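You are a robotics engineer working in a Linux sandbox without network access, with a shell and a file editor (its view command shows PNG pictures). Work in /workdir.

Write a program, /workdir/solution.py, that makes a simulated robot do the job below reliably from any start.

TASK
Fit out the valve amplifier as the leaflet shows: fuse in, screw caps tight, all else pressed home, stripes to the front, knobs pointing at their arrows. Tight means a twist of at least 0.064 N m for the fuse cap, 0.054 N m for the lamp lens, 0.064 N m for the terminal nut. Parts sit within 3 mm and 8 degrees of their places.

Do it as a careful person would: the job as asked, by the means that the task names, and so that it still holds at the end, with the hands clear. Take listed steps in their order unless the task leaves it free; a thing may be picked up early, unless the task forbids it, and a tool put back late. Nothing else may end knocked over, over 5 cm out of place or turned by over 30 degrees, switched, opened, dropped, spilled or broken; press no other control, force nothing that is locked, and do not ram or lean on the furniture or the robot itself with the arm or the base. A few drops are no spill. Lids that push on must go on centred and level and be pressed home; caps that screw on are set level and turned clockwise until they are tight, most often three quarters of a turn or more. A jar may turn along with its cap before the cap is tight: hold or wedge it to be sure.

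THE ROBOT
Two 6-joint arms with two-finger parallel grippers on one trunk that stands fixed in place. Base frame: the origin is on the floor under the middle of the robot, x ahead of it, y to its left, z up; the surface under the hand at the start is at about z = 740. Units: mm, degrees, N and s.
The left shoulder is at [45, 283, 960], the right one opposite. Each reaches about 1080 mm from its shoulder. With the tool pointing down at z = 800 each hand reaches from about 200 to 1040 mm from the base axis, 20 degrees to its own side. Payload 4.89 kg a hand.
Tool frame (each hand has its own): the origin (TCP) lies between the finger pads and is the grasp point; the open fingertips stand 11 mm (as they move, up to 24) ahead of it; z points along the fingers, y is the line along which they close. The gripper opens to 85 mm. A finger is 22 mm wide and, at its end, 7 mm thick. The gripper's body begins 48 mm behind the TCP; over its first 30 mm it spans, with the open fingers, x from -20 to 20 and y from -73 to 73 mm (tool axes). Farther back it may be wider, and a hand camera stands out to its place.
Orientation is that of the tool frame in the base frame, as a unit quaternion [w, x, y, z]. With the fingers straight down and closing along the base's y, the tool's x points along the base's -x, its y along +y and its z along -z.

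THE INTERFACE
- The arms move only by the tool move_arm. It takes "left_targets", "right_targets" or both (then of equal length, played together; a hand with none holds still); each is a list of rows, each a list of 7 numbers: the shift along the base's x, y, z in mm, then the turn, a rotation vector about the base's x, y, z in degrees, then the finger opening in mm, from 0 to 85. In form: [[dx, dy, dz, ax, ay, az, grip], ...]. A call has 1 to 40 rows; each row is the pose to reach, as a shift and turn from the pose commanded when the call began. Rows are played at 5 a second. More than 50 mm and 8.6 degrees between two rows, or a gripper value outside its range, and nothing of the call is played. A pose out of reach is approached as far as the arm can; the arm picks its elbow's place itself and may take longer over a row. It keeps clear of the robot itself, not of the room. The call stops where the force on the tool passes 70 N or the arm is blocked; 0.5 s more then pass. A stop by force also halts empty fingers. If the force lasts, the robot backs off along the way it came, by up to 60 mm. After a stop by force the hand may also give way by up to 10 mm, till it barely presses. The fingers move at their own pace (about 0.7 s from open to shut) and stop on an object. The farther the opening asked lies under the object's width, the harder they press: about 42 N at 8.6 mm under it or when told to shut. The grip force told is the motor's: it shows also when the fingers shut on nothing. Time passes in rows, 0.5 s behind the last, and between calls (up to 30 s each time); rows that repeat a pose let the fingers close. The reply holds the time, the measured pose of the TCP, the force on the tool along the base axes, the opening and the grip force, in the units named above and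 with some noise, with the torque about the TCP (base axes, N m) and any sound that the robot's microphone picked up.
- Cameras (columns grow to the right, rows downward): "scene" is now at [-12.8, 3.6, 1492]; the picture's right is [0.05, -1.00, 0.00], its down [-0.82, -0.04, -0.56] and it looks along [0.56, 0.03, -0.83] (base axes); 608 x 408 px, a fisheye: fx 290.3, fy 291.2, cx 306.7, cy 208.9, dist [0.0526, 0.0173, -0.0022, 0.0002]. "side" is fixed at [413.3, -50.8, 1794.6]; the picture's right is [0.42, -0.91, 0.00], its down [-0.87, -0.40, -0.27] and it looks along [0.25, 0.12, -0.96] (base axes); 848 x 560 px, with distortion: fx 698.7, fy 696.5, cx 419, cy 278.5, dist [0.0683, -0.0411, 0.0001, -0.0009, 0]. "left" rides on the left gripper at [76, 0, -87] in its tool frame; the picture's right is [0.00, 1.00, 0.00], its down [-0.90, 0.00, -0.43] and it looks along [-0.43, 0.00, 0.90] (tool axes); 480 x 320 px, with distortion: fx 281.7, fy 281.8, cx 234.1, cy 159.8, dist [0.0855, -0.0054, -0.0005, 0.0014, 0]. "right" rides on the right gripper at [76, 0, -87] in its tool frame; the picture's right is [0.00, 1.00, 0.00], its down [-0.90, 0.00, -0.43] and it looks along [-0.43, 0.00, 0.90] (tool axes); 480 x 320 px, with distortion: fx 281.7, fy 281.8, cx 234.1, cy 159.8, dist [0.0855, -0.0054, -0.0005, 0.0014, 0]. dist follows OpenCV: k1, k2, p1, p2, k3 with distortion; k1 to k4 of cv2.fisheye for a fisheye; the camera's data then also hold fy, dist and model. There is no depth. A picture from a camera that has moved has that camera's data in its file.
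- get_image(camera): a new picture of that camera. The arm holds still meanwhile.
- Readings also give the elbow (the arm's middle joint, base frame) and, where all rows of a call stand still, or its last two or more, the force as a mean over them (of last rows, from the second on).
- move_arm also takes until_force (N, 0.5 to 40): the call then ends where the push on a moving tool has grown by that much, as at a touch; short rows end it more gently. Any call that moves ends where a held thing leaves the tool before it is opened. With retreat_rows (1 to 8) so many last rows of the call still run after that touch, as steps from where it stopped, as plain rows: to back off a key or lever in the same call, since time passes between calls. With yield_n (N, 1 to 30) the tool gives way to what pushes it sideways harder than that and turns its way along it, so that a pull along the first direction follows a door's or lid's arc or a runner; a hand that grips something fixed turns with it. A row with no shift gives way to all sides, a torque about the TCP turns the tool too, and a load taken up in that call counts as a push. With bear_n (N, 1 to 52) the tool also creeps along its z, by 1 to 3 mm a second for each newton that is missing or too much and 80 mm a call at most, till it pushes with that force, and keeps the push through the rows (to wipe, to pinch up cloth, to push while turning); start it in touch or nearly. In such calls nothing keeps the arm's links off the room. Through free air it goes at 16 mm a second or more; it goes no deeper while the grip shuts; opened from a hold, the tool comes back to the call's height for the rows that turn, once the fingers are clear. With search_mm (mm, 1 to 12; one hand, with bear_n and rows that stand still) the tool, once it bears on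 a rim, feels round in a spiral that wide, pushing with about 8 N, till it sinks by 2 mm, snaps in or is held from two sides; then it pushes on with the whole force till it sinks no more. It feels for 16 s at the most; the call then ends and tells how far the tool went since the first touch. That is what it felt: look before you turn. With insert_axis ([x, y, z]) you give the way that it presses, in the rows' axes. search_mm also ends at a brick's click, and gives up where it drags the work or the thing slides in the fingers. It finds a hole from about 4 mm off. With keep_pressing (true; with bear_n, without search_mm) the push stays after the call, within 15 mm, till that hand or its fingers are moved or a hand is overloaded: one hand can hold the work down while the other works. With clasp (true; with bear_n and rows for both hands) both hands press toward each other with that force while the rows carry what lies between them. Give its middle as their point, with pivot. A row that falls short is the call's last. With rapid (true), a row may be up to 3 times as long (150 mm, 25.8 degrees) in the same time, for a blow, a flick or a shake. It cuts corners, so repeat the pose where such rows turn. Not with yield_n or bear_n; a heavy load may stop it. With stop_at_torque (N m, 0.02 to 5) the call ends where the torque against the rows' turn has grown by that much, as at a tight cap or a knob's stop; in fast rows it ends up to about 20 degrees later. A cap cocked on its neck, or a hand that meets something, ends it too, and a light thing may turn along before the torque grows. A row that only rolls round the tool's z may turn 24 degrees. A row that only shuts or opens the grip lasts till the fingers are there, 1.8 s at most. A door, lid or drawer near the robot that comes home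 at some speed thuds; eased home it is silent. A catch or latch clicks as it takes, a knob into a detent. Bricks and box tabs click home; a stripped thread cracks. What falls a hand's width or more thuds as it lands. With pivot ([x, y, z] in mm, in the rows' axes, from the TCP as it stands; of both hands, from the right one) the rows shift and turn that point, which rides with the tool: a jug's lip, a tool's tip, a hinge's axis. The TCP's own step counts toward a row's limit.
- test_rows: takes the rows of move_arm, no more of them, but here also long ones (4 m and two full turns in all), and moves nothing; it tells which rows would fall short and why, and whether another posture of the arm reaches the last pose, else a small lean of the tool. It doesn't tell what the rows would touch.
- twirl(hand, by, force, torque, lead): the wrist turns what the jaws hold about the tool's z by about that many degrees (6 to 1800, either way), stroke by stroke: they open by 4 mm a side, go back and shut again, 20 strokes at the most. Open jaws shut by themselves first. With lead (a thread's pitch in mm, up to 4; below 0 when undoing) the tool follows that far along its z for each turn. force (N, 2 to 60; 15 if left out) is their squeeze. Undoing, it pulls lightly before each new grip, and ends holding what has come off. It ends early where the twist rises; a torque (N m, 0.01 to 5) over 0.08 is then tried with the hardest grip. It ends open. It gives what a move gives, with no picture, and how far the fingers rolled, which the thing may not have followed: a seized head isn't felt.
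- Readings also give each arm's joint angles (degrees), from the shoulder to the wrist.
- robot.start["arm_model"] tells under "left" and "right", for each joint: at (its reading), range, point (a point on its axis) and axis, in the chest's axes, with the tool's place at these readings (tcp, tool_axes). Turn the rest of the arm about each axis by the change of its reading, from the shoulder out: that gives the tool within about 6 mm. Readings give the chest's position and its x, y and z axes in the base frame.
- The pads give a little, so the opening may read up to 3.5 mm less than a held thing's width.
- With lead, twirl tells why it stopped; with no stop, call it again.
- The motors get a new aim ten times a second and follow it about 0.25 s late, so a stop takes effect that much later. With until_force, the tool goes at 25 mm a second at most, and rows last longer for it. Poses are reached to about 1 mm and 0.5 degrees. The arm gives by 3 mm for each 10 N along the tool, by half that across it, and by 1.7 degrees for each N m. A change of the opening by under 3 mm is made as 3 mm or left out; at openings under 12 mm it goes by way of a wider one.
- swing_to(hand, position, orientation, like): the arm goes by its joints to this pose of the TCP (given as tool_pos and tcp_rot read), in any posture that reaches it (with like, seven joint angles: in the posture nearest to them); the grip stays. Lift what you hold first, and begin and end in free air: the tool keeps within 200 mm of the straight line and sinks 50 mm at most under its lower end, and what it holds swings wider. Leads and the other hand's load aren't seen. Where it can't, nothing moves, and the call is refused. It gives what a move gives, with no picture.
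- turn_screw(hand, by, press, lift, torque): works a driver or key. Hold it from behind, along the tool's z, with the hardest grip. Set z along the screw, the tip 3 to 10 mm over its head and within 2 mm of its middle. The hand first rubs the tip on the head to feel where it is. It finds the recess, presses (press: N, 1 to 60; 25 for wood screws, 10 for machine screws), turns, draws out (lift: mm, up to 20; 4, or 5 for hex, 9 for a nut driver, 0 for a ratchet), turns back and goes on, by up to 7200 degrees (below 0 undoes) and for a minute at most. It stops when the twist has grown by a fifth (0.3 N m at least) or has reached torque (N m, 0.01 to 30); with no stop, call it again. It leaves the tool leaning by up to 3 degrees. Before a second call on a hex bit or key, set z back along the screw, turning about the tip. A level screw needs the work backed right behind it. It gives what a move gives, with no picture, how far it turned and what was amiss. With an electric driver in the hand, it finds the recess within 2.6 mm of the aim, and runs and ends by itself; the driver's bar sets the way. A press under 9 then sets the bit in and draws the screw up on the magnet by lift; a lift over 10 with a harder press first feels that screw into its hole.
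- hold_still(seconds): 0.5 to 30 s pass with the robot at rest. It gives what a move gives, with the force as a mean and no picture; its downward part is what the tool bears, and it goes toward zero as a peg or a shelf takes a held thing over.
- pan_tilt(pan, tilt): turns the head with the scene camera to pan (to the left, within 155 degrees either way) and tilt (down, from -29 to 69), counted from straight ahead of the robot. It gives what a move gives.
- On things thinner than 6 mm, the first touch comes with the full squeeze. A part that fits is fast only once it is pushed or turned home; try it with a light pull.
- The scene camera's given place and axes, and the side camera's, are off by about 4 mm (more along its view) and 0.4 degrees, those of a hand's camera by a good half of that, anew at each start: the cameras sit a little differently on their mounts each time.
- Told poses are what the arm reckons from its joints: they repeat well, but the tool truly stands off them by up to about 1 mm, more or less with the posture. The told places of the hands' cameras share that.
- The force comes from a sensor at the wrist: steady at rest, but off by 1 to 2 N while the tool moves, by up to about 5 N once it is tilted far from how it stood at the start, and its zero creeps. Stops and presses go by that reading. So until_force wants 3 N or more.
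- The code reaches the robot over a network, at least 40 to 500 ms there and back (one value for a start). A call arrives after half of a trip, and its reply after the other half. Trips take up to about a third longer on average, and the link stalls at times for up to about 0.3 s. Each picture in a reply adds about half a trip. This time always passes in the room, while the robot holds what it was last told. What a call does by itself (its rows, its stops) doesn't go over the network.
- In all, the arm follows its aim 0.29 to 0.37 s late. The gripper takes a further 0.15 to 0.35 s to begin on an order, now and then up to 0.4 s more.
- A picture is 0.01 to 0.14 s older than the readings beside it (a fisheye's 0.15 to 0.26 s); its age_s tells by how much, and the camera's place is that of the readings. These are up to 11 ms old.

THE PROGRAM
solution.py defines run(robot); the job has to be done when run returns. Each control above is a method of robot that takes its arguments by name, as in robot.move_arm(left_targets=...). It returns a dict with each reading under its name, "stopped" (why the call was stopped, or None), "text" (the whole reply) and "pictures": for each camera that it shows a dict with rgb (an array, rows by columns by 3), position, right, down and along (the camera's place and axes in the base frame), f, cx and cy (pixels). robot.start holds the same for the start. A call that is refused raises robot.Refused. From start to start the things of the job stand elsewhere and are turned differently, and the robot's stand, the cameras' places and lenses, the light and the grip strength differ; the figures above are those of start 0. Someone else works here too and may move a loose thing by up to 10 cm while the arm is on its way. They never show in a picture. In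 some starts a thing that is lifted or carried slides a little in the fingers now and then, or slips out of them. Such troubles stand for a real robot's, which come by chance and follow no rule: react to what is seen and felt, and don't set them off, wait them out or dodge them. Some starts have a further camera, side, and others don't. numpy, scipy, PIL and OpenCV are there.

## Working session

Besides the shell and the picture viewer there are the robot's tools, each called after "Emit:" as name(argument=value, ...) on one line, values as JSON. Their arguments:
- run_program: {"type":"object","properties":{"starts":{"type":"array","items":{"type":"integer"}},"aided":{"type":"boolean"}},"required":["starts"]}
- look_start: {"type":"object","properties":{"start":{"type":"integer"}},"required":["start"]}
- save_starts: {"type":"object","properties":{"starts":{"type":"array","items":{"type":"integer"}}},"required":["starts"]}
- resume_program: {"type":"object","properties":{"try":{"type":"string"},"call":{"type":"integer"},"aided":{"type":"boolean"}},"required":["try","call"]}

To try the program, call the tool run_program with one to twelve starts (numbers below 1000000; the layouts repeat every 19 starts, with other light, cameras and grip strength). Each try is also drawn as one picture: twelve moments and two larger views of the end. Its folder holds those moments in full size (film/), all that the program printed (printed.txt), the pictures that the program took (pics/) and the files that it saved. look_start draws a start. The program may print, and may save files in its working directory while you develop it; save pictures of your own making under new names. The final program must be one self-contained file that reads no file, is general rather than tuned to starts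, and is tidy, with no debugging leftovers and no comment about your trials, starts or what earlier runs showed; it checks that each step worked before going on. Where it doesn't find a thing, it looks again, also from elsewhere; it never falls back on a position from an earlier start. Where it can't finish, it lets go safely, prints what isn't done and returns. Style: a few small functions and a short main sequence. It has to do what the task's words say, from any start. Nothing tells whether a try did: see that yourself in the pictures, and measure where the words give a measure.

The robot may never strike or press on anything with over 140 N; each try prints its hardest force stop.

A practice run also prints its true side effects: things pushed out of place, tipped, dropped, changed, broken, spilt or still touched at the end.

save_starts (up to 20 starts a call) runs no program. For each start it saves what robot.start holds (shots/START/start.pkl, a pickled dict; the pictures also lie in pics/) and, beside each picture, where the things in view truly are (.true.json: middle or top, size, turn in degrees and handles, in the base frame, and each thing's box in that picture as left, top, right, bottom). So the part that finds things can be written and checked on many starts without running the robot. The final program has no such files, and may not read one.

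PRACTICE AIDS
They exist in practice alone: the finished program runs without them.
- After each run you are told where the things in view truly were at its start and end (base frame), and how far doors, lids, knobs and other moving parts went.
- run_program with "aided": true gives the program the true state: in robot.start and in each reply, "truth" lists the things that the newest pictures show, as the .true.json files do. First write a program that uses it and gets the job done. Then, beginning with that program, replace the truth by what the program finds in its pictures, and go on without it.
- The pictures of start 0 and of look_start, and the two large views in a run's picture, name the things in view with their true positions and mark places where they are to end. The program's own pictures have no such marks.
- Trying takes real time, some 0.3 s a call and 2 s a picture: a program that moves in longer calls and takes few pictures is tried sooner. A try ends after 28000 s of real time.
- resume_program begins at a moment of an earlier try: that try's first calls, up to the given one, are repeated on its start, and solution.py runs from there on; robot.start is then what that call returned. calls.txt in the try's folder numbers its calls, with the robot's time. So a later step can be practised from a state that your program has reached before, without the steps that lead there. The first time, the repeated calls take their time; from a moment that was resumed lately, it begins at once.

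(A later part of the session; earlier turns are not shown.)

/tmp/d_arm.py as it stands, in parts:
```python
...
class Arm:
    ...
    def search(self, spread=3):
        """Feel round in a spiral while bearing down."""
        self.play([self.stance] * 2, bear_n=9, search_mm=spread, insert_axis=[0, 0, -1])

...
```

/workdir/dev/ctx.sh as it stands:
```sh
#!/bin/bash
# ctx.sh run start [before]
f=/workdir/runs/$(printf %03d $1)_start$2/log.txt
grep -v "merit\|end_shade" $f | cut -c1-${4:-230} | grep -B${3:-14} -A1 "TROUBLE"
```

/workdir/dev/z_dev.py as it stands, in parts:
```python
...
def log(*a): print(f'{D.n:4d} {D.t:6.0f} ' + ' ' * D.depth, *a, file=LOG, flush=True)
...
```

Emit:
run_program(starts=[175,176,177,178,179,180,181,182,190,191,192,185], aided=true)

```text
start 175: the program ran to its end; ended at 2274 s after 806 calls; force stops 0; side effects: none; picture: runs/039_start175/film.png
truly, at the start (base frame, mm): amplifier chassis middle [640.0, 95.0, 793.0], turned -90.0 degrees; cartridge fuse middle [496.0, 373.0, 760.0], turned 87.0 degrees; output valve middle [703.0, 295.0, 807.0], turned 87.0 degrees; output valve middle [706.0, 363.0, 807.0], turned 87.0 degrees; rectifier valve middle [633.0, 298.0, 796.0], turned 87.0 degrees; driver valve middle [493.0, 305.0, 780.0], turned 87.0 degrees; driver valve middle [563.0, 301.0, 780.0], turned 87.0 degrees; filter capacitor middle [413.0, 366.0, 754.0], turned 163.0 degrees; filter capacitor middle [473.0, 75.0, 754.0], turned -73.0 degrees; screening can middle [508.0, -114.0, 755.0], turned -87.0 degrees; screening can middle [443.0, -88.0, 755.0], turned -104.0 degrees; pointer knob middle [636.0, -97.0, 748.0], turned 56.0 degrees; pointer knob middle [696.0, -179.0, 748.0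], turned -102.0 degrees; pointer knob middle [590.0, -136.0, 748.0], turned -106.0 degrees; fuse cap middle [499.0, -178.0, 753.0], turned -104.0 degrees; lamp lens middle [687.0, -137.0, 749.0], turned -94.0 degrees
truly, at the end (base frame, mm): amplifier chassis middle [640.0, 95.0, 793.0], turned -90.0 degrees; cartridge fuse middle [578.0, 223.0, 808.0], turned 165.0 degrees; output valve middle [637.0, 183.0, 837.0], turned 90.0 degrees; output valve middle [637.0, 7.0, 837.0], turned 90.0 degrees; rectifier valve middle [698.0, 95.0, 826.0], turned 90.0 degrees; driver valve middle [637.0, 124.0, 810.0], turned 180.0 degrees; driver valve middle [637.0, 66.0, 810.0], turned 0.0 degrees; filter capacitor middle [698.0, 143.0, 812.0], turned 90.0 degrees; filter capacitor middle [698.0, 47.0, 812.0], turned 90.0 degrees; screening can middle [637.0, 66.0, 819.0], turned 134.0 degrees; screening can middle [637.0, 124.0, 819.0], turned 44.0 degrees; pointer knob middle [578.0, 95.0, 801.0], turned -90.0 degrees; pointer knob middle [578.0, 53.0, 801.0], turned -91.0 degrees; pointer knob middle [578.0, 137.0, 801.0], turned -90.0 degrees; fuse cap middle [578.0, 223.0, 815.0], turned 20.0 degrees; lamp lens middle [578.0, 182.0, 803.0], turned -32.0 degrees
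The amplifier is fitted out.

start 176: the program ran to its end; ended at 2400 s after 918 calls; force stops 0; side effects: none; picture: runs/039_start176/film.png
truly, at the start (base frame, mm): amplifier chassis middle [690.0, 95.0, 793.0], turned -90.0 degrees; cartridge fuse middle [584.0, 384.0, 760.0], turned 90.0 degrees; output valve middle [794.0, 316.0, 807.0], turned 90.0 degrees; output valve middle [794.0, 384.0, 807.0], turned 90.0 degrees; rectifier valve middle [724.0, 316.0, 796.0], turned 90.0 degrees; driver valve middle [584.0, 316.0, 780.0], turned 90.0 degrees; driver valve middle [654.0, 316.0, 780.0], turned 90.0 degrees; filter capacitor middle [478.0, 327.0, 754.0], turned 27.0 degrees; filter capacitor middle [479.0, 191.0, 754.0], turned 43.0 degrees; screening can middle [629.0, -265.0, 755.0], turned 71.0 degrees; screening can middle [761.0, -130.0, 755.0], turned 87.0 degrees; pointer knob middle [699.0, -85.0, 748.0], turned -92.0 degrees; pointer knob middle [706.0, -152.0, 748.0], turned -92.0 degrees; pointer knob middle [664.0, -156.0, 748.0], turned -91.0 degrees; fuse cap middle [557.0, -191.0, 753.0], turned -99.0 degrees; lamp lens middle [616.0, -124.0, 749.0], turned -53.0 degrees
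truly, at the end (base frame, mm): amplifier chassis middle [690.0, 95.0, 793.0], turned -90.0 degrees; cartridge fuse middle [628.0, 223.0, 808.0], turned -15.0 degrees; output valve middle [687.0, 7.0, 837.0], turned 90.0 degrees; output valve middle [687.0, 183.0, 837.0], turned 90.0 degrees; rectifier valve middle [748.0, 95.0, 826.0], turned 90.0 degrees; driver valve middle [687.0, 124.0, 810.0], turned 0.0 degrees; driver valve middle [687.0, 66.0, 810.0], turned 0.0 degrees; filter capacitor middle [748.0, 47.0, 812.0], turned 90.0 degrees; filter capacitor middle [748.0, 143.0, 812.0], turned 90.0 degrees; screening can middle [687.0, 124.0, 819.0], turned -74.0 degrees; screening can middle [687.0, 66.0, 819.0], turned 89.0 degrees; pointer knob middle [628.0, 95.0, 801.0], turned -91.0 degrees; pointer knob middle [628.0, 53.0, 801.0], turned -89.0 degrees; pointer knob middle [628.0, 137.0, 801.0], turned -88.0 degrees; fuse cap middle [628.0, 223.0, 815.0], turned -65.0 degrees; lamp lens middle [628.0, 182.0, 803.0], turned 84.0 degrees
Looking again: the lamp lens is not where it was seen.
Looking again: the capacitor left the fingers.
The amplifier is fitted out.

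start 177: the program ran to its end; ended at 2316 s after 911 calls; force stops 0; side effects: none; picture: runs/039_start177/film.png
truly, at the start (base frame, mm): amplifier chassis middle [765.0, -103.0, 793.0], turned -172.0 degrees; cartridge fuse middle [631.0, 180.0, 760.0], turned 90.0 degrees; output valve middle [842.0, 114.0, 807.0], turned 90.0 degrees; output valve middle [841.0, 182.0, 807.0], turned 90.0 degrees; rectifier valve middle [772.0, 113.0, 796.0], turned 90.0 degrees; driver valve middle [632.0, 112.0, 780.0], turned 90.0 degrees; driver valve middle [702.0, 113.0, 780.0], turned 90.0 degrees; filter capacitor middle [974.0, 192.0, 754.0], turned 94.0 degrees; filter capacitor middle [562.0, -31.0, 754.0], turned 36.0 degrees; screening can middle [588.0, -263.0, 755.0], turned -39.0 degrees; screening can middle [853.0, -328.0, 755.0], turned 77.0 degrees; pointer knob middle [692.0, -247.0, 748.0], turned -61.0 degrees; pointer knob middle [927.0, -353.0, 748.0], turned -67.0 degrees; pointer knob middle [787.0, -354.0, 748.0], turned -60.0 degrees; fuse cap middle [747.0, -449.0, 749.0], turned 84.0 degrees; lamp lens middle [575.0, -348.0, 749.0], turned 44.0 degrees
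truly, at the end (base frame, mm): amplifier chassis middle [765.0, -103.0, 793.0], turned -172.0 degrees; cartridge fuse middle [883.0, -24.0, 808.0], turned 53.0 degrees; output valve middle [678.0, -112.0, 837.0], turned 8.0 degrees; output valve middle [852.0, -88.0, 837.0], turned 8.0 degrees; rectifier valve middle [773.0, -160.0, 826.0], turned 8.0 degrees; driver valve middle [794.0, -96.0, 810.0], turned 8.0 degrees; driver valve middle [736.0, -104.0, 810.0], turned -172.0 degrees; filter capacitor middle [726.0, -167.0, 812.0], turned 8.0 degrees; filter capacitor middle [821.0, -154.0, 812.0], turned 8.0 degrees; screening can middle [793.0, -96.0, 819.0], turned 157.0 degrees; screening can middle [736.0, -104.0, 819.0], turned 171.0 degrees; pointer knob middle [798.0, -36.0, 801.0], turned -172.0 degrees; pointer knob middle [715.0, -47.0, 801.0], turned -172.0 degrees; pointer knob middle [756.0, -42.0, 801.0], turned -172.0 degrees; fuse cap middle [883.0, -24.0, 815.0], turned 172.0 degrees; lamp lens middle [843.0, -29.0, 803.0], turned 116.0 degrees
Looking again: the fuse cap is not where it was seen.
The amplifier is fitted out.

start 178: the program ran to its end; ended at 2092 s after 864 calls; force stops 0; side effects: none; picture: runs/039_start178/film.png
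truly, at the start (base frame, mm): amplifier chassis middle [690.0, 95.0, 793.0], turned -90.0 degrees; cartridge fuse middle [565.0, 368.0, 760.0], turned 88.0 degrees; output valve middle [772.0, 291.0, 807.0], turned 88.0 degrees; output valve middle [775.0, 359.0, 807.0], turned 88.0 degrees; rectifier valve middle [702.0, 294.0, 796.0], turned 88.0 degrees; driver valve middle [563.0, 300.0, 780.0], turned 88.0 degrees; driver valve middle [632.0, 297.0, 780.0], turned 88.0 degrees; filter capacitor middle [478.0, 357.0, 754.0], turned 129.0 degrees; filter capacitor middle [485.0, 44.0, 754.0], turned -180.0 degrees; screening can middle [783.0, -158.0, 755.0], turned -13.0 degrees; screening can middle [545.0, -290.0, 755.0], turned 139.0 degrees; pointer knob middle [705.0, -124.0, 748.0], turned -110.0 degrees; pointer knob middle [560.0, -138.0, 748.0], turned 105.0 degrees; pointer knob middle [556.0, -11.0, 748.0], turned -102.0 degrees; fuse cap middle [545.0, -189.0, 753.0], turned -74.0 degrees; lamp lens middle [547.0, 32.0, 749.0], turned -38.0 degrees
truly, at the end (base frame, mm): amplifier chassis middle [690.0, 95.0, 793.0], turned -90.0 degrees; cartridge fuse middle [628.0, 223.0, 808.0], turned 0.0 degrees; output valve middle [687.0, 183.0, 837.0], turned 90.0 degrees; output valve middle [687.0, 7.0, 837.0], turned 90.0 degrees; rectifier valve middle [749.0, 95.0, 826.0], turned 90.0 degrees; driver valve middle [687.0, 124.0, 810.0], turned 0.0 degrees; driver valve middle [687.0, 66.0, 810.0], turned -180.0 degrees; filter capacitor middle [748.0, 143.0, 812.0], turned 90.0 degrees; filter capacitor middle [748.0, 47.0, 812.0], turned 90.0 degrees; screening can middle [687.0, 66.0, 819.0], turned -97.0 degrees; screening can middle [687.0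, 124.0, 819.0], turned 73.0 degrees; pointer knob middle [628.0, 53.0, 801.0], turned -90.0 degrees; pointer knob middle [628.0, 95.0, 801.0], turned -90.0 degrees; pointer knob middle [628.0, 137.0, 801.0], turned -89.0 degrees; fuse cap middle [628.0, 223.0, 815.0], turned 51.0 degrees; lamp lens middle [628.0, 182.0, 803.0], turned -66.0 degrees
Looking again: the screening can is not where it was seen.
The amplifier is fitted out.

start 179: the program ran to its end; ended at 2188 s after 864 calls; force stops 0; side effects: none; picture: runs/039_start179/film.png
truly, at the start (base frame, mm): amplifier chassis middle [645.0, 0.0, 793.0], turned -159.0 degrees; cartridge fuse middle [545.0, 284.0, 760.0], turned 90.0 degrees; output valve middle [755.0, 216.0, 807.0], turned 90.0 degrees; output valve middle [755.0, 284.0, 807.0], turned 90.0 degrees; rectifier valve middle [685.0, 216.0, 796.0], turned 90.0 degrees; driver valve middle [545.0, 216.0, 780.0], turned 90.0 degrees; driver valve middle [615.0, 216.0, 780.0], turned 90.0 degrees; filter capacitor middle [549.0, 165.0, 754.0], turned -100.0 degrees; filter capacitor middle [624.0, 170.0, 753.0], turned -90.0 degrees; screening can middle [530.0, -252.0, 755.0], turned 18.0 degrees; screening can middle [788.0, -246.0, 755.0], turned -117.0 degrees; pointer knob middle [780.0, -172.0, 748.0], turned 147.0 degrees; pointer knob middle [733.0, -170.0, 748.0], turned -93.0 degrees; pointer knob middle [714.0, -255.0, 748.0], turned -97.0 degrees; fuse cap middle [591.0, -212.0, 753.0], turned -103.0 degrees; lamp lens middle [551.0, -193.0, 749.0], turned -21.0 degrees
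truly, at the end (base frame, mm): amplifier chassis middle [645.0, 0.0, 793.0], turned -159.0 degrees; cartridge fuse middle [743.0, 103.0, 808.0], turned 126.0 degrees; output valve middle [727.0, 34.0, 837.0], turned 21.0 degrees; output valve middle [562.0, -28.0, 837.0], turned 21.0 degrees; rectifier valve middle [666.0, -55.0, 826.0], turned 21.0 degrees; driver valve middle [671.0, 13.0, 810.0], turned 111.0 degrees; driver valve middle [617.0, -7.0, 810.0], turned 21.0 degrees; filter capacitor middle [711.0, -37.0, 812.0], turned 21.0 degrees; filter capacitor middle [621.0, -71.0, 812.0], turned 21.0 degrees; screening can middle [671.0, 13.0, 819.0], turned -144.0 degrees; screening can middle [617.0, -7.0, 819.0], turned -55.0 degrees; pointer knob middle [584.0, 43.0, 801.0], turned -159.0 degrees; pointer knob middle [623.0, 58.0, 801.0], turned -158.0 degrees; pointer knob middle [662.0, 73.0, 801.0], turned -158.0 degrees; fuse cap middle [743.0, 104.0, 815.0], turned -64.0 degrees; lamp lens middle [704.0, 89.0, 803.0], turned -29.0 degrees
The amplifier is fitted out.

start 180: the program ran to its end; ended at 2358 s after 896 calls; force stops 0; side effects: none; picture: runs/039_start180/film.png
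truly, at the start (base frame, mm): amplifier chassis middle [562.0, 34.0, 793.0], turned -157.0 degrees; cartridge fuse middle [485.0, 318.0, 760.0], turned 89.0 degrees; output valve middle [694.0, 247.0, 807.0], turned 89.0 degrees; output valve middle [695.0, 315.0, 807.0], turned 89.0 degrees; rectifier valve middle [624.0, 248.0, 796.0], turned 89.0 degrees; driver valve middle [484.0, 250.0, 780.0], turned 89.0 degrees; driver valve middle [554.0, 249.0, 780.0], turned 89.0 degrees; filter capacitor middle [437.0, 214.0, 753.0], turned -128.0 degrees; filter capacitor middle [767.0, 308.0, 754.0], turned 0.0 degrees; screening can middle [716.0, -233.0, 755.0], turned -175.0 degrees; screening can middle [524.0, -320.0, 755.0], turned 129.0 degrees; pointer knob middle [640.0, -178.0, 748.0], turned 21.0 degrees; pointer knob middle [633.0, -237.0, 748.0], turned -88.0 degrees; pointer knob middle [528.0, -194.0, 748.0], turned 130.0 degrees; fuse cap middle [535.0, -140.0, 753.0], turned -85.0 degrees; lamp lens middle [763.0, -57.0, 749.0], turned -158.0 degrees
truly, at the end (base frame, mm): amplifier chassis middle [562.0, 34.0, 793.0], turned -157.0 degrees; cartridge fuse middle [656.0, 141.0, 808.0], turned 160.0 degrees; output valve middle [642.0, 71.0, 837.0], turned 23.0 degrees; output valve middle [480.0, 3.0, 837.0], turned 23.0 degrees; rectifier valve middle [585.0, -19.0, 826.0], turned 23.0 degrees; driver valve middle [588.0, 48.0, 810.0], turned -67.0 degrees; driver valve middle [534.0, 26.0, 810.0], turned 23.0 degrees; filter capacitor middle [629.0, -1.0, 812.0], turned 23.0 degrees; filter capacitor middle [540.0, -38.0, 812.0], turned 23.0 degrees; screening can middle [534.0, 26.0, 819.0], turned -137.0 degrees; screening can middle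 [588.0, 48.0, 819.0], turned -53.0 degrees; pointer knob middle [499.0, 75.0, 801.0], turned -155.0 degrees; pointer knob middle [538.0, 91.0, 801.0], turned -156.0 degrees; pointer knob middle [577.0, 107.0, 801.0], turned -157.0 degrees; fuse cap middle [656.0, 141.0, 815.0], turned 1.0 degrees; lamp lens middle [618.0, 125.0, 803.0], turned -88.0 degrees
Looking again: the fingers met something on their way to the screening can.
The amplifier is fitted out.

start 181: the program ran to its end; ended at 2406 s after 939 calls; force stops 0; side effects: none; picture: runs/039_start181/film.png
truly, at the start (base frame, mm): amplifier chassis middle [640.0, -55.0, 793.0], turned -90.0 degrees; cartridge fuse middle [495.0, 234.0, 760.0], turned 90.0 degrees; output valve middle [705.0, 166.0, 807.0], turned 90.0 degrees; output valve middle [705.0, 234.0, 807.0], turned 90.0 degrees; rectifier valve middle [635.0, 166.0, 796.0], turned 90.0 degrees; driver valve middle [495.0, 166.0, 780.0], turned 90.0 degrees; driver valve middle [565.0, 166.0, 780.0], turned 90.0 degrees; filter capacitor middle [459.0, -7.0, 754.0], turned -151.0 degrees; filter capacitor middle [490.0, 71.0, 754.0], turned -44.0 degrees; screening can middle [457.0, -132.0, 755.0], turned -174.0 degrees; screening can middle [495.0, -249.0, 755.0], turned -139.0 degrees; pointer knob middle [713.0, -278.0, 748.0], turned -84.0 degrees; pointer knob middle [667.0, -287.0, 748.0], turned -93.0 degrees; pointer knob middle [556.0, -255.0, 748.0], turned -88.0 degrees; fuse cap middle [498.0, -374.0, 749.0], turned 80.0 degrees; lamp lens middle [766.0, -165.0, 749.0], turned -67.0 degrees
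truly, at the end (base frame, mm): amplifier chassis middle [640.0, -55.0, 793.0], turned -90.0 degrees; cartridge fuse middle [577.0, 73.0, 808.0], turned 60.0 degrees; output valve middle [637.0, 33.0, 837.0], turned 90.0 degrees; output valve middle [637.0, -143.0, 837.0], turned 90.0 degrees; rectifier valve middle [698.0, -55.0, 826.0], turned 90.0 degrees; driver valve middle [637.0, -26.0, 810.0], turned 90.0 degrees; driver valve middle [637.0, -84.0, 810.0], turned 90.0 degrees; filter capacitor middle [698.0, -7.0, 812.0], turned 90.0 degrees; filter capacitor middle [698.0, -103.0, 812.0], turned 90.0 degrees; screening can middle [637.0, -26.0, 819.0], turned 30.0 degrees; screening can middle [637.0, -84.0, 819.0], turned -157.0 degrees; pointer knob middle [578.0, -97.0, 801.0], turned -90.0 degrees; pointer knob middle [578.0, -55.0, 801.0], turned -89.0 degrees; pointer knob middle [578.0, -13.0, 801.0], turned -90.0 degrees; fuse cap middle [578.0, 73.0, 815.0], turned -176.0 degrees; lamp lens middle [578.0, 32.0, 803.0], turned -81.0 degrees
Looking again: the capacitor is not where it was seen.
The amplifier is fitted out.

start 182: the program ran to its end; ended at 2086 s after 810 calls; force stops 0; side effects: none; picture: runs/039_start182/film.png
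truly, at the start (base frame, mm): amplifier chassis middle [708.0, -57.0, 793.0], turned -92.0 degrees; cartridge fuse middle [545.0, 234.0, 760.0], turned 90.0 degrees; output valve middle [755.0, 166.0, 807.0], turned 90.0 degrees; output valve middle [755.0, 234.0, 807.0], turned 90.0 degrees; rectifier valve middle [685.0, 166.0, 796.0], turned 90.0 degrees; driver valve middle [545.0, 166.0, 780.0], turned 90.0 degrees; driver valve middle [615.0, 166.0, 780.0], turned 90.0 degrees; filter capacitor middle [504.0, 27.0, 754.0], turned 126.0 degrees; filter capacitor middle [462.0, 164.0, 754.0], turned -169.0 degrees; screening can middle [544.0, -190.0, 755.0], turned 58.0 degrees; screening can middle [779.0, -301.0, 755.0], turned 140.0 degrees; pointer knob middle [707.0, -279.0, 748.0], turned -73.0 degrees; pointer knob middle [577.0, -322.0, 748.0], turned -129.0 degrees; pointer knob middle [690.0, -329.0, 748.0], turned -83.0 degrees; fuse cap middle [632.0, -314.0, 753.0], turned -104.0 degrees; lamp lens middle [506.0, -49.0, 749.0], turned -107.0 degrees
truly, at the end (base frame, mm): amplifier chassis middle [708.0, -57.0, 793.0], turned -92.0 degrees; cartridge fuse middle [650.0, 74.0, 808.0], turned -47.0 degrees; output valve middle [703.0, -146.0, 837.0], turned 88.0 degrees; output valve middle [709.0, 31.0, 837.0], turned 88.0 degrees; rectifier valve middle [766.0, -59.0, 826.0], turned 88.0 degrees; driver valve middle [706.0, -28.0, 810.0], turned 88.0 degrees; driver valve middle [704.0, -86.0, 810.0], turned 88.0 degrees; filter capacitor middle [764.0, -107.0, 812.0], turned 88.0 degrees; filter capacitor middle [768.0, -11.0, 812.0], turned 88.0 degrees; screening can middle [706.0, -28.0, 819.0], turned 134.0 degrees; screening can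 middle [704.0, -86.0, 819.0], turned -77.0 degrees; pointer knob middle [644.0, -97.0, 801.0], turned -91.0 degrees; pointer knob middle [647.0, -13.0, 801.0], turned -92.0 degrees; pointer knob middle [646.0, -55.0, 801.0], turned -92.0 degrees; fuse cap middle [651.0, 73.0, 815.0], turned -56.0 degrees; lamp lens middle [649.0, 32.0, 803.0], turned -91.0 degrees
The amplifier is fitted out.

start 190: the program ran to its end; ended at 2173 s after 825 calls; force stops 0; side effects: none; picture: runs/039_start190/film.png
truly, at the start (base frame, mm): amplifier chassis middle [644.0, 51.0, 793.0], turned -106.0 degrees; cartridge fuse middle [595.0, 334.0, 760.0], turned 90.0 degrees; output valve middle [805.0, 266.0, 807.0], turned 90.0 degrees; output valve middle [805.0, 334.0, 807.0], turned 90.0 degrees; rectifier valve middle [735.0, 266.0, 796.0], turned 90.0 degrees; driver valve middle [595.0, 266.0, 780.0], turned 90.0 degrees; driver valve middle [665.0, 266.0, 780.0], turned 90.0 degrees; filter capacitor middle [807.0, 73.0, 754.0], turned 50.0 degrees; filter capacitor middle [506.0, 273.0, 754.0], turned 125.0 degrees; screening can middle [923.0, -148.0, 755.0], turned 147.0 degrees; screening can middle [606.0, -193.0, 755.0], turned -46.0 degrees; pointer knob middle [803.0, -140.0, 748.0], turned 160.0 degrees; pointer knob middle [691.0, -284.0, 748.0], turned -111.0 degrees; pointer knob middle [804.0, -208.0, 748.0], turned -62.0 degrees; fuse cap middle [751.0, -163.0, 753.0], turned -111.0 degrees; lamp lens middle [831.0, -46.0, 749.0], turned 180.0 degrees
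truly, at the end (base frame, mm): amplifier chassis middle [644.0, 51.0, 793.0], turned -106.0 degrees; cartridge fuse middle [621.0, 192.0, 808.0], turned 59.0 degrees; output valve middle [667.0, 136.0, 837.0], turned 74.0 degrees; output valve middle [617.0, -33.0, 837.0], turned 74.0 degrees; rectifier valve middle [700.0, 35.0, 826.0], turned 74.0 degrees; driver valve middle [649.0, 80.0, 810.0], turned 74.0 degrees; driver valve middle [633.0, 24.0, 810.0], turned -16.0 degrees; filter capacitor middle [686.0, -11.0, 812.0], turned 74.0 degrees; filter capacitor middle [713.0, 81.0, 812.0], turned 74.0 degrees; screening can middle [633.0, 24.0, 819.0], turned -107.0 degrees; screening can middle [649.0, 80.0, 819.0], turned 74.0 degrees; pointer knob middle [584.0, 68.0, 801.0], turned -107.0 degrees; pointer knob middle [596.0, 109.0, 801.0], turned -107.0 degrees; pointer knob middle [573.0, 28.0, 801.0], turned -107.0 degrees; fuse cap middle [620.0, 191.0, 815.0], turned 28.0 degrees; lamp lens middle [609.0, 152.0, 803.0], turned -57.0 degrees
The amplifier is fitted out.

start 191: the program ran to its end; ended at 2450 s after 932 calls; force stops 0; side effects: none; picture: runs/039_start191/film.png
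truly, at the start (base frame, mm): amplifier chassis middle [640.0, 45.0, 793.0], turned -90.0 degrees; cartridge fuse middle [495.0, 334.0, 760.0], turned 90.0 degrees; output valve middle [705.0, 266.0, 807.0], turned 90.0 degrees; output valve middle [705.0, 334.0, 807.0], turned 90.0 degrees; rectifier valve middle [635.0, 266.0, 796.0], turned 90.0 degrees; driver valve middle [495.0, 266.0, 780.0], turned 90.0 degrees; driver valve middle [565.0, 266.0, 780.0], turned 90.0 degrees; filter capacitor middle [819.0, 307.0, 754.0], turned 13.0 degrees; filter capacitor middle [498.0, 192.0, 754.0], turned 126.0 degrees; screening can middle [431.0, -351.0, 755.0], turned 48.0 degrees; screening can middle [480.0, -144.0, 755.0], turned -162.0 degrees; pointer knob middle [720.0, -194.0, 748.0], turned 161.0 degrees; pointer knob middle [538.0, -236.0, 748.0], turned 64.0 degrees; pointer knob middle [473.0, -61.0, 748.0], turned -59.0 degrees; fuse cap middle [687.0, -150.0, 749.0], turned -180.0 degrees; lamp lens middle [457.0, 87.0, 749.0], turned -166.0 degrees
truly, at the end (base frame, mm): amplifier chassis middle [640.0, 45.0, 793.0], turned -90.0 degrees; cartridge fuse middle [577.0, 173.0, 808.0], turned 30.0 degrees; output valve middle [637.0, -43.0, 837.0], turned 90.0 degrees; output valve middle [637.0, 133.0, 837.0], turned 90.0 degrees; rectifier valve middle [698.0, 45.0, 826.0], turned 90.0 degrees; driver valve middle [637.0, 74.0, 810.0], turned 0.0 degrees; driver valve middle [637.0, 16.0, 810.0], turned 180.0 degrees; filter capacitor middle [698.0, -3.0, 812.0], turned 90.0 degrees; filter capacitor middle [698.0, 93.0, 812.0], turned 90.0 degrees; screening can middle [637.0, 74.0, 819.0], turned -117.0 degrees; screening can middle [637.0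, 16.0, 819.0], turned -173.0 degrees; pointer knob middle [578.0, 3.0, 801.0], turned -91.0 degrees; pointer knob middle [578.0, 45.0, 801.0], turned -91.0 degrees; pointer knob middle [578.0, 87.0, 801.0], turned -91.0 degrees; fuse cap middle [578.0, 173.0, 815.0], turned 40.0 degrees; lamp lens middle [578.0, 132.0, 803.0], turned -150.0 degrees
Looking again: the fingers met something on their way to the fuse cap.
The amplifier is fitted out.

start 192: the program ran to its end; ended at 2156 s after 845 calls; force stops 0; side effects: none; picture: runs/039_start192/film.png
truly, at the start (base frame, mm): amplifier chassis middle [690.0, -105.0, 793.0], turned -90.0 degrees; cartridge fuse middle [545.0, 184.0, 760.0], turned 90.0 degrees; output valve middle [755.0, 116.0, 807.0], turned 90.0 degrees; output valve middle [755.0, 184.0, 807.0], turned 90.0 degrees; rectifier valve middle [685.0, 116.0, 796.0], turned 90.0 degrees; driver valve middle [545.0, 116.0, 780.0], turned 90.0 degrees; driver valve middle [615.0, 116.0, 780.0], turned 90.0 degrees; filter capacitor middle [924.0, 172.0, 754.0], turned 172.0 degrees; filter capacitor middle [517.0, 37.0, 754.0], turned -111.0 degrees; screening can middle [810.0, -188.0, 755.0], turned -127.0 degrees; screening can middle [529.0, -293.0, 755.0], turned -131.0 degrees; pointer knob middle [672.0, -302.0, 748.0], turned 53.0 degrees; pointer knob middle [685.0, -354.0, 748.0], turned -122.0 degrees; pointer knob middle [608.0, -314.0, 748.0], turned -92.0 degrees; fuse cap middle [640.0, -421.0, 753.0], turned -61.0 degrees; lamp lens middle [527.0, -61.0, 749.0], turned -36.0 degrees
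truly, at the end (base frame, mm): amplifier chassis middle [690.0, -105.0, 793.0], turned -90.0 degrees; cartridge fuse middle [627.0, 23.0, 808.0], turned 30.0 degrees; output valve middle [687.0, -17.0, 837.0], turned 90.0 degrees; output valve middle [687.0, -193.0, 837.0], turned 90.0 degrees; rectifier valve middle [748.0, -105.0, 826.0], turned 90.0 degrees; driver valve middle [687.0, -76.0, 810.0], turned 90.0 degrees; driver valve middle [687.0, -134.0, 810.0], turned -180.0 degrees; filter capacitor middle [748.0, -153.0, 812.0], turned 90.0 degrees; filter capacitor middle [748.0, -57.0, 812.0], turned 90.0 degrees; screening can middle [687.0, -134.0, 819.0], turned -169.0 degrees; screening can middle [687.0, -76.0, 819.0], turned -89.0 degrees; pointer knob middle [628.0, -105.0, 801.0], turned -91.0 degrees; pointer knob middle [628.0, -147.0, 801.0], turned -89.0 degrees; pointer knob middle [628.0, -63.0, 801.0], turned -88.0 degrees; fuse cap middle [628.0, 23.0, 815.0], turned -12.0 degrees; lamp lens middle [628.0, -18.0, 803.0], turned 9.0 degrees
The amplifier is fitted out.

start 185: the program ran to its end; ended at 2318 s after 800 calls; force stops 0; side effects: none; picture: runs/039_start185/film.png
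truly, at the start (base frame, mm): amplifier chassis middle [711.0, 57.0, 793.0], turned 99.0 degrees; cartridge fuse middle [545.0, 334.0, 760.0], turned 90.0 degrees; output valve middle [755.0, 266.0, 807.0], turned 90.0 degrees; output valve middle [755.0, 334.0, 807.0], turned 90.0 degrees; rectifier valve middle [685.0, 266.0, 796.0], turned 90.0 degrees; driver valve middle [545.0, 266.0, 780.0], turned 90.0 degrees; driver valve middle [615.0, 266.0, 780.0], turned 90.0 degrees; filter capacitor middle [479.0, 98.0, 754.0], turned 22.0 degrees; filter capacitor middle [491.0, 233.0, 754.0], turned 24.0 degrees; screening can middle [618.0, -324.0, 755.0], turned -136.0 degrees; screening can middle [523.0, -133.0, 755.0], turned -123.0 degrees; pointer knob middle [809.0, -150.0, 748.0], turned -101.0 degrees; pointer knob middle [672.0, -196.0, 748.0], turned 175.0 degrees; pointer knob middle [676.0, -138.0, 748.0], turned -85.0 degrees; fuse cap middle [499.0, -227.0, 753.0], turned -63.0 degrees; lamp lens middle [526.0, -19.0, 749.0], turned -78.0 degrees
truly, at the end (base frame, mm): amplifier chassis middle [711.0, 57.0, 793.0], turned 99.0 degrees; cartridge fuse middle [793.0, -59.0, 808.0], turned 39.0 degrees; output valve middle [700.0, 144.0, 837.0], turned -81.0 degrees; output valve middle [728.0, -30.0, 837.0], turned -81.0 degrees; rectifier valve middle [654.0, 48.0, 826.0], turned -81.0 degrees; driver valve middle [719.0, 29.0, 810.0], turned -81.0 degrees; driver valve middle [710.0, 86.0, 810.0], turned 9.0 degrees; filter capacitor middle [662.0, 0.0, 812.0], turned -81.0 degrees; filter capacitor middle [646.0, 95.0, 812.0], turned -81.0 degrees; screening can middle [709.0, 86.0, 819.0], turned -169.0 degrees; screening can middle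 [719.0, 29.0, 819.0], turned -50.0 degrees; pointer knob middle [765.0, 108.0, 801.0], turned 98.0 degrees; pointer knob middle [779.0, 26.0, 801.0], turned 101.0 degrees; pointer knob middle [772.0, 67.0, 801.0], turned 100.0 degrees; fuse cap middle [793.0, -59.0, 815.0], turned -37.0 degrees; lamp lens middle [786.0, -19.0, 803.0], turned -142.0 degrees
The amplifier is fitted out.
```

```bash
cd /workdir/dev; for s in 180 191; do ./ctx.sh 39 $s 9 200 | grep -v "pattern"; grep -v merit ../runs/039_start$s/log.txt | grep -A12 "TROUBLE" | tail -9 | cut -c1-200 | grep -v pattern; echo; done
```

```text
 711   1980   find_bottom -> screening can [ 717.2 -232.5  755. ] L6 q0.29 | err [1.2 0.5 0. ] yaw -175 tilt 90
 711   1980   take_hold right [ 744.3 -229.9  769.9    5.6  -25. ] w30 o44 c26.1 to [ 645. -140.  740.]
 715   1992    refit -> screening can [ 715.6 -241.6  755. ] L0 q0.33 | err [-0.4 -8.6  0. ] yaw -175 tilt 90 n72
 715   1992    refit -> screening can [ 715.6 -241.6  755. ] L0 q0.34 | err [-0.4 -8.6  0. ] yaw -175 tilt 90 n72
 715   1992    refit -> screening can [ 715.6 -241.6  755. ] L0 q0.34 | err [-0.4 -8.6  0. ] yaw -175 tilt 90 n72
 715   1992   take_hold right [ 742.8 -241.4  769.9    0.3  -25. ] w30 o44 c29.1 to [ 645. -140.  740.]
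 719   2001    refit -> screening can [ 715.6 -242.6  755. ] L0 q0.31 | err [-0.4 -9.6  0. ] yaw -175 tilt 90 n72
 719   2001    refit -> screening can [ 715.7 -242.6  755. ] L1 q0.31 | err [-0.3 -9.6  0. ] yaw -175 tilt 90 n72
 719   2001    refit -> screening can [ 715.6 -242.6  755. ] L0 q0.31 | err [-0.4 -9.6  0. ] yaw -175 tilt 90 n72
 721   2005  TROUBLE the fingers met something on their way to the screening can ['run', 'fill_all', 'fill', 'advance', 'take_hold']
 721   2005  last reply: t: 2005.0 left_tool_pos: [279.9, 639.7, 1079.9] left_tcp_rot: [0.002, -0.173, 0.985, -0.001] left_contact_force: [1.4, 0.5, -2.3] left_moment: [-0.06, 0.18, 0.01] left_finger_
 776   2090  survey -> chassis [562.5  34.2] -157.3 rack [590.4 283.1] -0.8 cloud 56031 can 715,-230L 0.24*0.29
 776   2090  fill =========== 13 screening can real 1364 cpu 102
 776   2090   find_bottom 
 783   2108    refit -> screening can [ 715.2 -229.4  755. ] L6 q0.26 | err [ 0.2 -0.4  0. ] yaw 96 tilt 90 n160
 783   2108    refit -> screening can [ 715.7 -229.4  755. ] L7 q0.28 | err [ 0.7 -0.4  0. ] yaw 96 tilt 90 n160
 783   2108    refit -> screening can [ 714.2 -229.5  755. ] L7 q0.28 | err [-0.8 -0.5  0. ] yaw 96 tilt 90 n160
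 783   2108   find_bottom -> screening can [ 715.7 -229.4  755. ] L7 q0.29 | err [ 0.7 -0.4  0. ] yaw 96 tilt 90

 196    341   find_bottom -> fuse cap [ 615.4 -187.5  749.1] L-75 q0.41 | err [17.4  3.5  0.1] yaw -159 tilt 88
 196    341   take_hold right [ 620.8 -208.1  767.3  -75.2  -45. ] w18 o32 c12.3 to [ 615. -185.  740.]
 202    355    refit -> fuse cap [ 611.6 -186.6  749.1] L-73 q0.29 | err [13.6  4.4  0.1] yaw -159 tilt 88 n82
 202    355    refit -> fuse cap [ 611.6 -186.6  749.1] L-73 q0.30 | err [13.6  4.4  0.1] yaw -159 tilt 88 n82
 202    355    refit -> fuse cap [ 612.4 -189.5  749.1] L-74 q0.27 | err [14.4  1.5  0.1] yaw -159 tilt 88 n82
 202    355   take_hold right [ 617.8 -207.   767.3  -73.2  -45. ] w18 o32 c12.3 to [ 615. -185.  740.]
 204    361    refit -> fuse cap [ 611.  -184.3  749.1] L-74 q0.28 | err [13.   6.7  0.1] yaw -159 tilt 88 n82
 204    361    refit -> fuse cap [ 602.9 -192.9  749.1] L-74 q0.30 | err [ 4.9 -1.9  0.1] yaw -159 tilt 88 n77
 204    361    refit -> fuse cap [ 613.6 -193.7  749.1] L-75 q0.23 | err [15.6 -2.7  0.1] yaw -159 tilt 88 n82
 206    365  TROUBLE the fingers met something on their way to the fuse cap ['run', 'fill_all', 'fill', 'advance', 'take_hold']
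 206    365  last reply: t: 364.8 left_tool_pos: [280.1, 639.8, 1080.1] left_tcp_rot: [-0.001, -0.173, 0.985, 0.0] left_contact_force: [0.4, 0.2, 0.4] left_moment: [-0.05, 0.06, -0.01] left_finger_gap
 258    446  survey -> chassis [639.4  45.5] -90.0 rack [599.8 300. ] 0.0 cloud 55189 red nut 581,-276 0.72*0.62; black nut 436,-224 0.51*0.67; knob 719,-192 0.52*0.64; lamp lens 456,87 0.69*0.50; kno
 258    446  fill =========== 1 fuse cap real 336 cpu 62
 258    446   find_bottom 
 265    472    refit -> fuse cap [ 597.2 -189.4  749.1] L106 q0.49 | err [0.2 0.6 0.1] yaw -160 tilt 88 n144
 265    472    refit -> fuse cap [ 597.2 -189.5  749.1] L106 q0.49 | err [0.2 0.5 0.1] yaw -160 tilt 88 n144
 265    472    refit -> fuse cap [ 598.4 -188.8  749.1] L113 q0.35 | err [1.4 1.2 0.1] yaw -160 tilt 88 n144
 265    472   find_bottom -> fuse cap [ 597.2 -189.4  749.1] L106 q0.44 | err [0.2 0.6 0.1] yaw -160 tilt 88
```

```bash
cd /workdir/runs; cat 03[6-9]*/log.txt | grep " heard " | awk '{$1="";$2="";print}' | sort | uniq -c; grep -m14 twirl 039_start190/log.txt | cut -c1-220; cat 039_start190/printed.txt | cut -c1-300; grep -h "twirl" 039_start190/calls.txt | head -3 | cut -c1-400; for d in 03[89]*; do echo -n "$(awk '/ fill ==/{if(k&&n)printf "%d ",n; n=0;k=1} /twirl/{n++}' $d/log.txt)| "; done
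```

```text
      2   heard pop
    562   heard snap
      1   heard thud
 167    270    twirl [0.5, -0.3, -0.1] 90.0 2  [620.2, 191.0, 838.6] 69.5
 169    282    twirl [0.1, -0.3, 0.3] 90.0 2  [620.6, 190.4, 838.5] 69.4
 171    294    twirl [0.3, -0.3, -0.1] 90.0 2  [620.6, 190.7, 837.8] 69.8
 173    305    twirl [0.7, -0.7, -0.2] 90.0 2  [620.9, 190.6, 837.5] 69.7
 175    317    twirl [1.0, -0.3, 0.1] 90.0 2  [620.5, 190.6, 837.2] 69.4
 177    328    twirl [0.6, 0.0, -0.5] 90.0 2  [620.8, 190.4, 837.2] 69.5
 179    340    twirl [0.5, -0.7, -0.3] 90.0 2  [620.6, 190.6, 836.9] 69.3
 181    359    twirl [0.4, -0.2, 0.1] 61.0 3 the twist at the wrist rose to the torque asked for [620.5, 190.4, 836.2] 69.8
 183    376    twirl [0.7, -0.6, -0.5] 1.0 2 the twist at the wrist rose to the torque asked for [620.4, 190.4, 836.0] -16.7
 204    419    twirl [0.8, -0.2, 0.4] 90.0 2  [608.6, 150.8, 823.9] 7.5
 206    431    twirl [1.3, -0.3, -0.5] 90.0 2  [609.1, 151.1, 823.8] 7.9
 208    443    twirl [1.1, 0.0, -0.7] 90.0 2  [608.9, 151.0, 823.4] 7.5
 210    455    twirl [0.5, 0.4, 0.1] 90.0 2  [609.1, 151.2, 822.9] 8.0
 212    466    twirl [1.0, 0.0, -0.2] 90.0 2  [609.1, 151.0, 822.5] 7.7
The amplifier is fitted out.
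167 269.6 s twirl
169 281.6 s twirl
171 293.5 s twirl
10 10 25 25 | 9 10 26 26 | 9 10 25 26 | 9 10 25 25 | 9 9 26 25 | 9 9 25 26 | 9 9 25 25 | 9 9 25 25 | 9 10 26 25 | 9 10 25 25 | 9 10 25 25 | 9 10 25 25 | 9 10 25 25 | 9 9 25 25 | 9 9 25 25 | 9 9 25 25 | 9 9 25 26 | 9 9 25 26 | 10 9 25 25 | 9 10 25 25 | 9 9 25 25 | 9 10 25 26 | 10 9 26 25 | 9 9 25 26 | 
```

View /workdir/runs/039_start190/film.png

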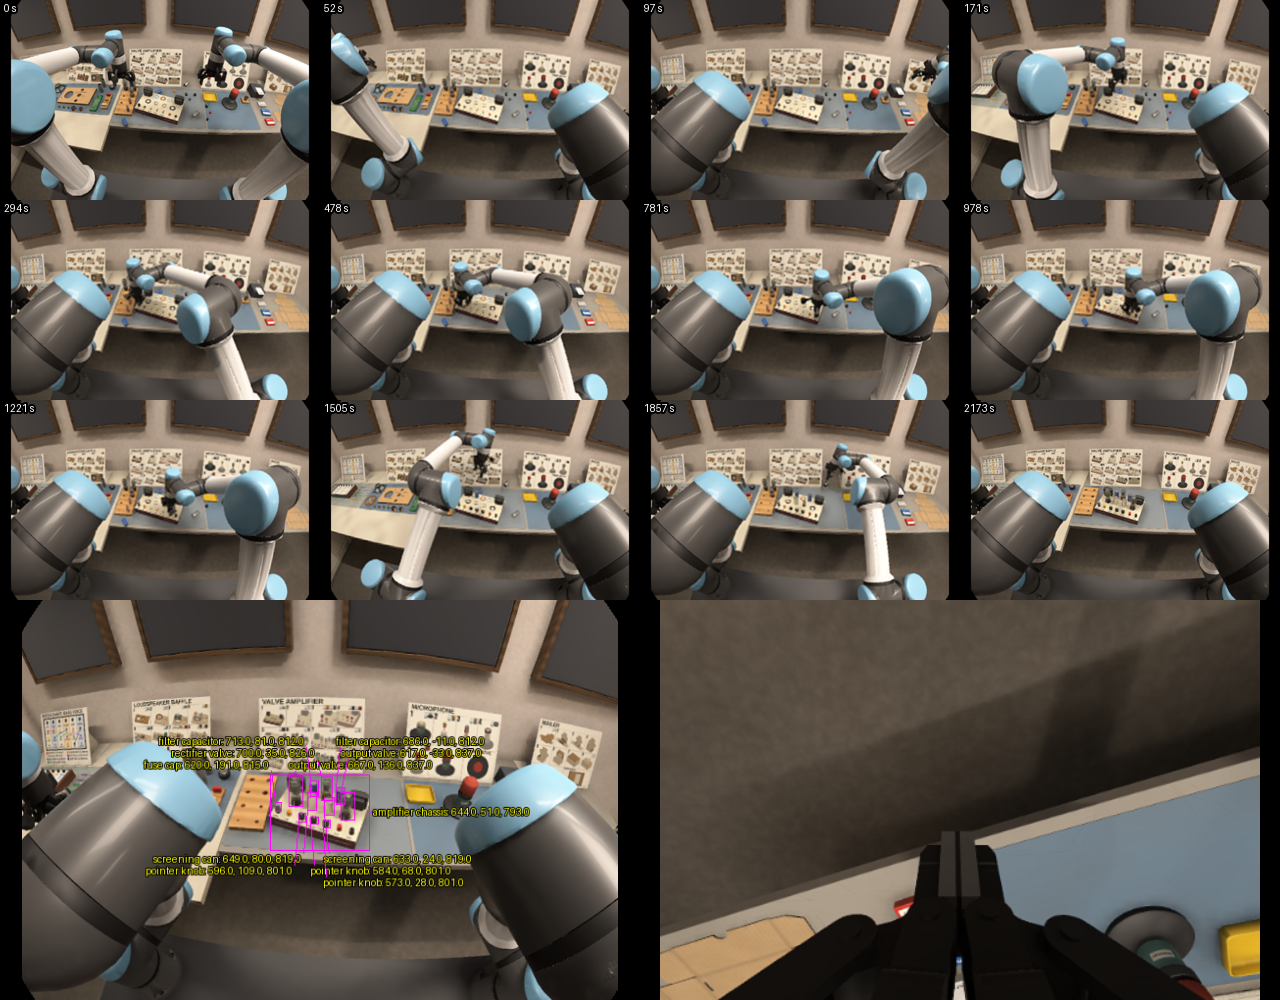

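```bash
cd /workdir/runs; for f in 02[7-9]*/log.txt 03*/log.txt; do grep "TROUBLE.*left the fingers\|SLID" $f | sed "s|^|${f%/log.txt} |; s/\['run.*'advance', /[/" | cut -c1-150 ; done; echo; for d in 02[7-9]* 03*; do if ! grep -q "fitted out" $d/printed.txt; then echo $d $(tail -1 $d/printed.txt | cut -c1-100); fi; done
```

```text
027_start57  555   1568  TROUBLE the capacitor left the fingers ['run', 'fill', 'set_down', 'lower_into', 'search', 'play', 'play']
027_start72  713   1817  TROUBLE the capacitor left the fingers ['run', 'fill', 'set_down', 'travel', 'glide', 'play', 'play']
030_start121  616   1796  TROUBLE the capacitor left the fingers ['set_down', 'travel', 'glide', 'play', 'play', 'follow']
031_start128  568   1653  TROUBLE the capacitor left the fingers ['set_down', 'travel', 'glide', 'play', 'play', 'follow']
031_start130  665   1728  TROUBLE the capacitor left the fingers ['set_down', 'travel', 'glide', 'play', 'play', 'follow']
031_start130 1008   2376  TROUBLE the screening can left the fingers ['lift', 'feel', '<genexpr>', 'play', 'play', 'follow']
031_start135  589   1777  TROUBLE the capacitor left the fingers ['set_down', 'travel', 'glide', 'play', 'play', 'follow']
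036_start130  580   1594  TROUBLE the capacitor left the fingers ['set_down', 'travel', 'glide', 'play', 'play', 'follow']
036_start140  393   1207  TROUBLE the knob left the fingers ['install', 'travel', 'glide', 'play', 'play', 'follow']
037_start149  659   1765  TROUBLE the capacitor left the fingers ['set_down', 'travel', 'glide', 'play', 'play', 'follow']
037_start151  519   1554  TROUBLE the capacitor left the fingers ['set_down', 'travel', 'glide', 'play', 'play', 'follow']
039_start176  535   1573  TROUBLE the capacitor left the fingers ['set_down', 'travel', 'glide', 'play', 'play', 'follow']

027_start57 dev stop
027_start72 dev stop
027_start75 dev stop
028_start60 dev stop
028_start65 dev stop
029_start79 dev stop
029_start85 dev stop
030_start124 dev stop
031_start126 dev stop
031_start130 dev stop
031_start135 dev stop
032_start126 dev stop
032_start19 dev stop
032_start23 dev stop
033_start126 dev stop
033_start19 dev stop
036_start144 dev stop
037_start153 dev stop
```

```bash
cd /workdir/runs; python - <<'E'
import glob,re,collections,numpy as np
R=[]
for f in sorted(glob.glob('0[23]*/log.txt')):
    if int(f[:3])<27: continue
    L=[l for l in open(f) if 'merit' not in l]; lying=None
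    for i,l in enumerate(L):
        m=re.search(r'take_hold (\w+) \[(.*?)\] w(\d+)',l)
        if m: pick=np.array(m[2].split(),float); w=int(m[3]); arm=m[1]
        m=re.search(r'refit -> ([a-z ]+) \[(.*?)\] ([SL]).*err \[(.*?)\]',l)
        if m: kind,lies,err=m[1],m[3]=='L',np.array(m[4].split(),float)
        m=re.search(r' set_down \[(.*?)\]',l)
        if m and 'let_go' not in L[i-1] and lies:
            put=np.array(m[1].split(),float); nxt=''.join(L[i+1:i+3]); slip='left the fingers' in nxt
            h=np.radians(pick[3]); e=(err[0]*np.cos(h)+err[1]*np.sin(h),-err[0]*np.sin(h)+err[1]*np.cos(h))
            R.append((kind,pick[4],put[4],slip,f[:-8],np.hypot(*(put-pick)[:2]),e,arm,l.split()[1]))
            if slip:
                lr=[x for x in L[i+1:i+5] if 'STOP' in x]
                print(f[:-8],kind,arm,pick,put,np.round(e,1),lr[0][14:45] if lr else '')
c=collections.Counter((r[0],r[1],r[2].round()) for r in R); s=collections.Counter((r[0],r[1],r[2].round()) for r in R if r[3])
for k in sorted(c):
    if c[k]>2 or s[k]: print(k[0],k[1],k[2],c[k],s[k])
E
```

```text
Traceback (most recent call last):
  File "<stdin>", line 14, in <module>
NameError: name 'pick' is not defined
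```

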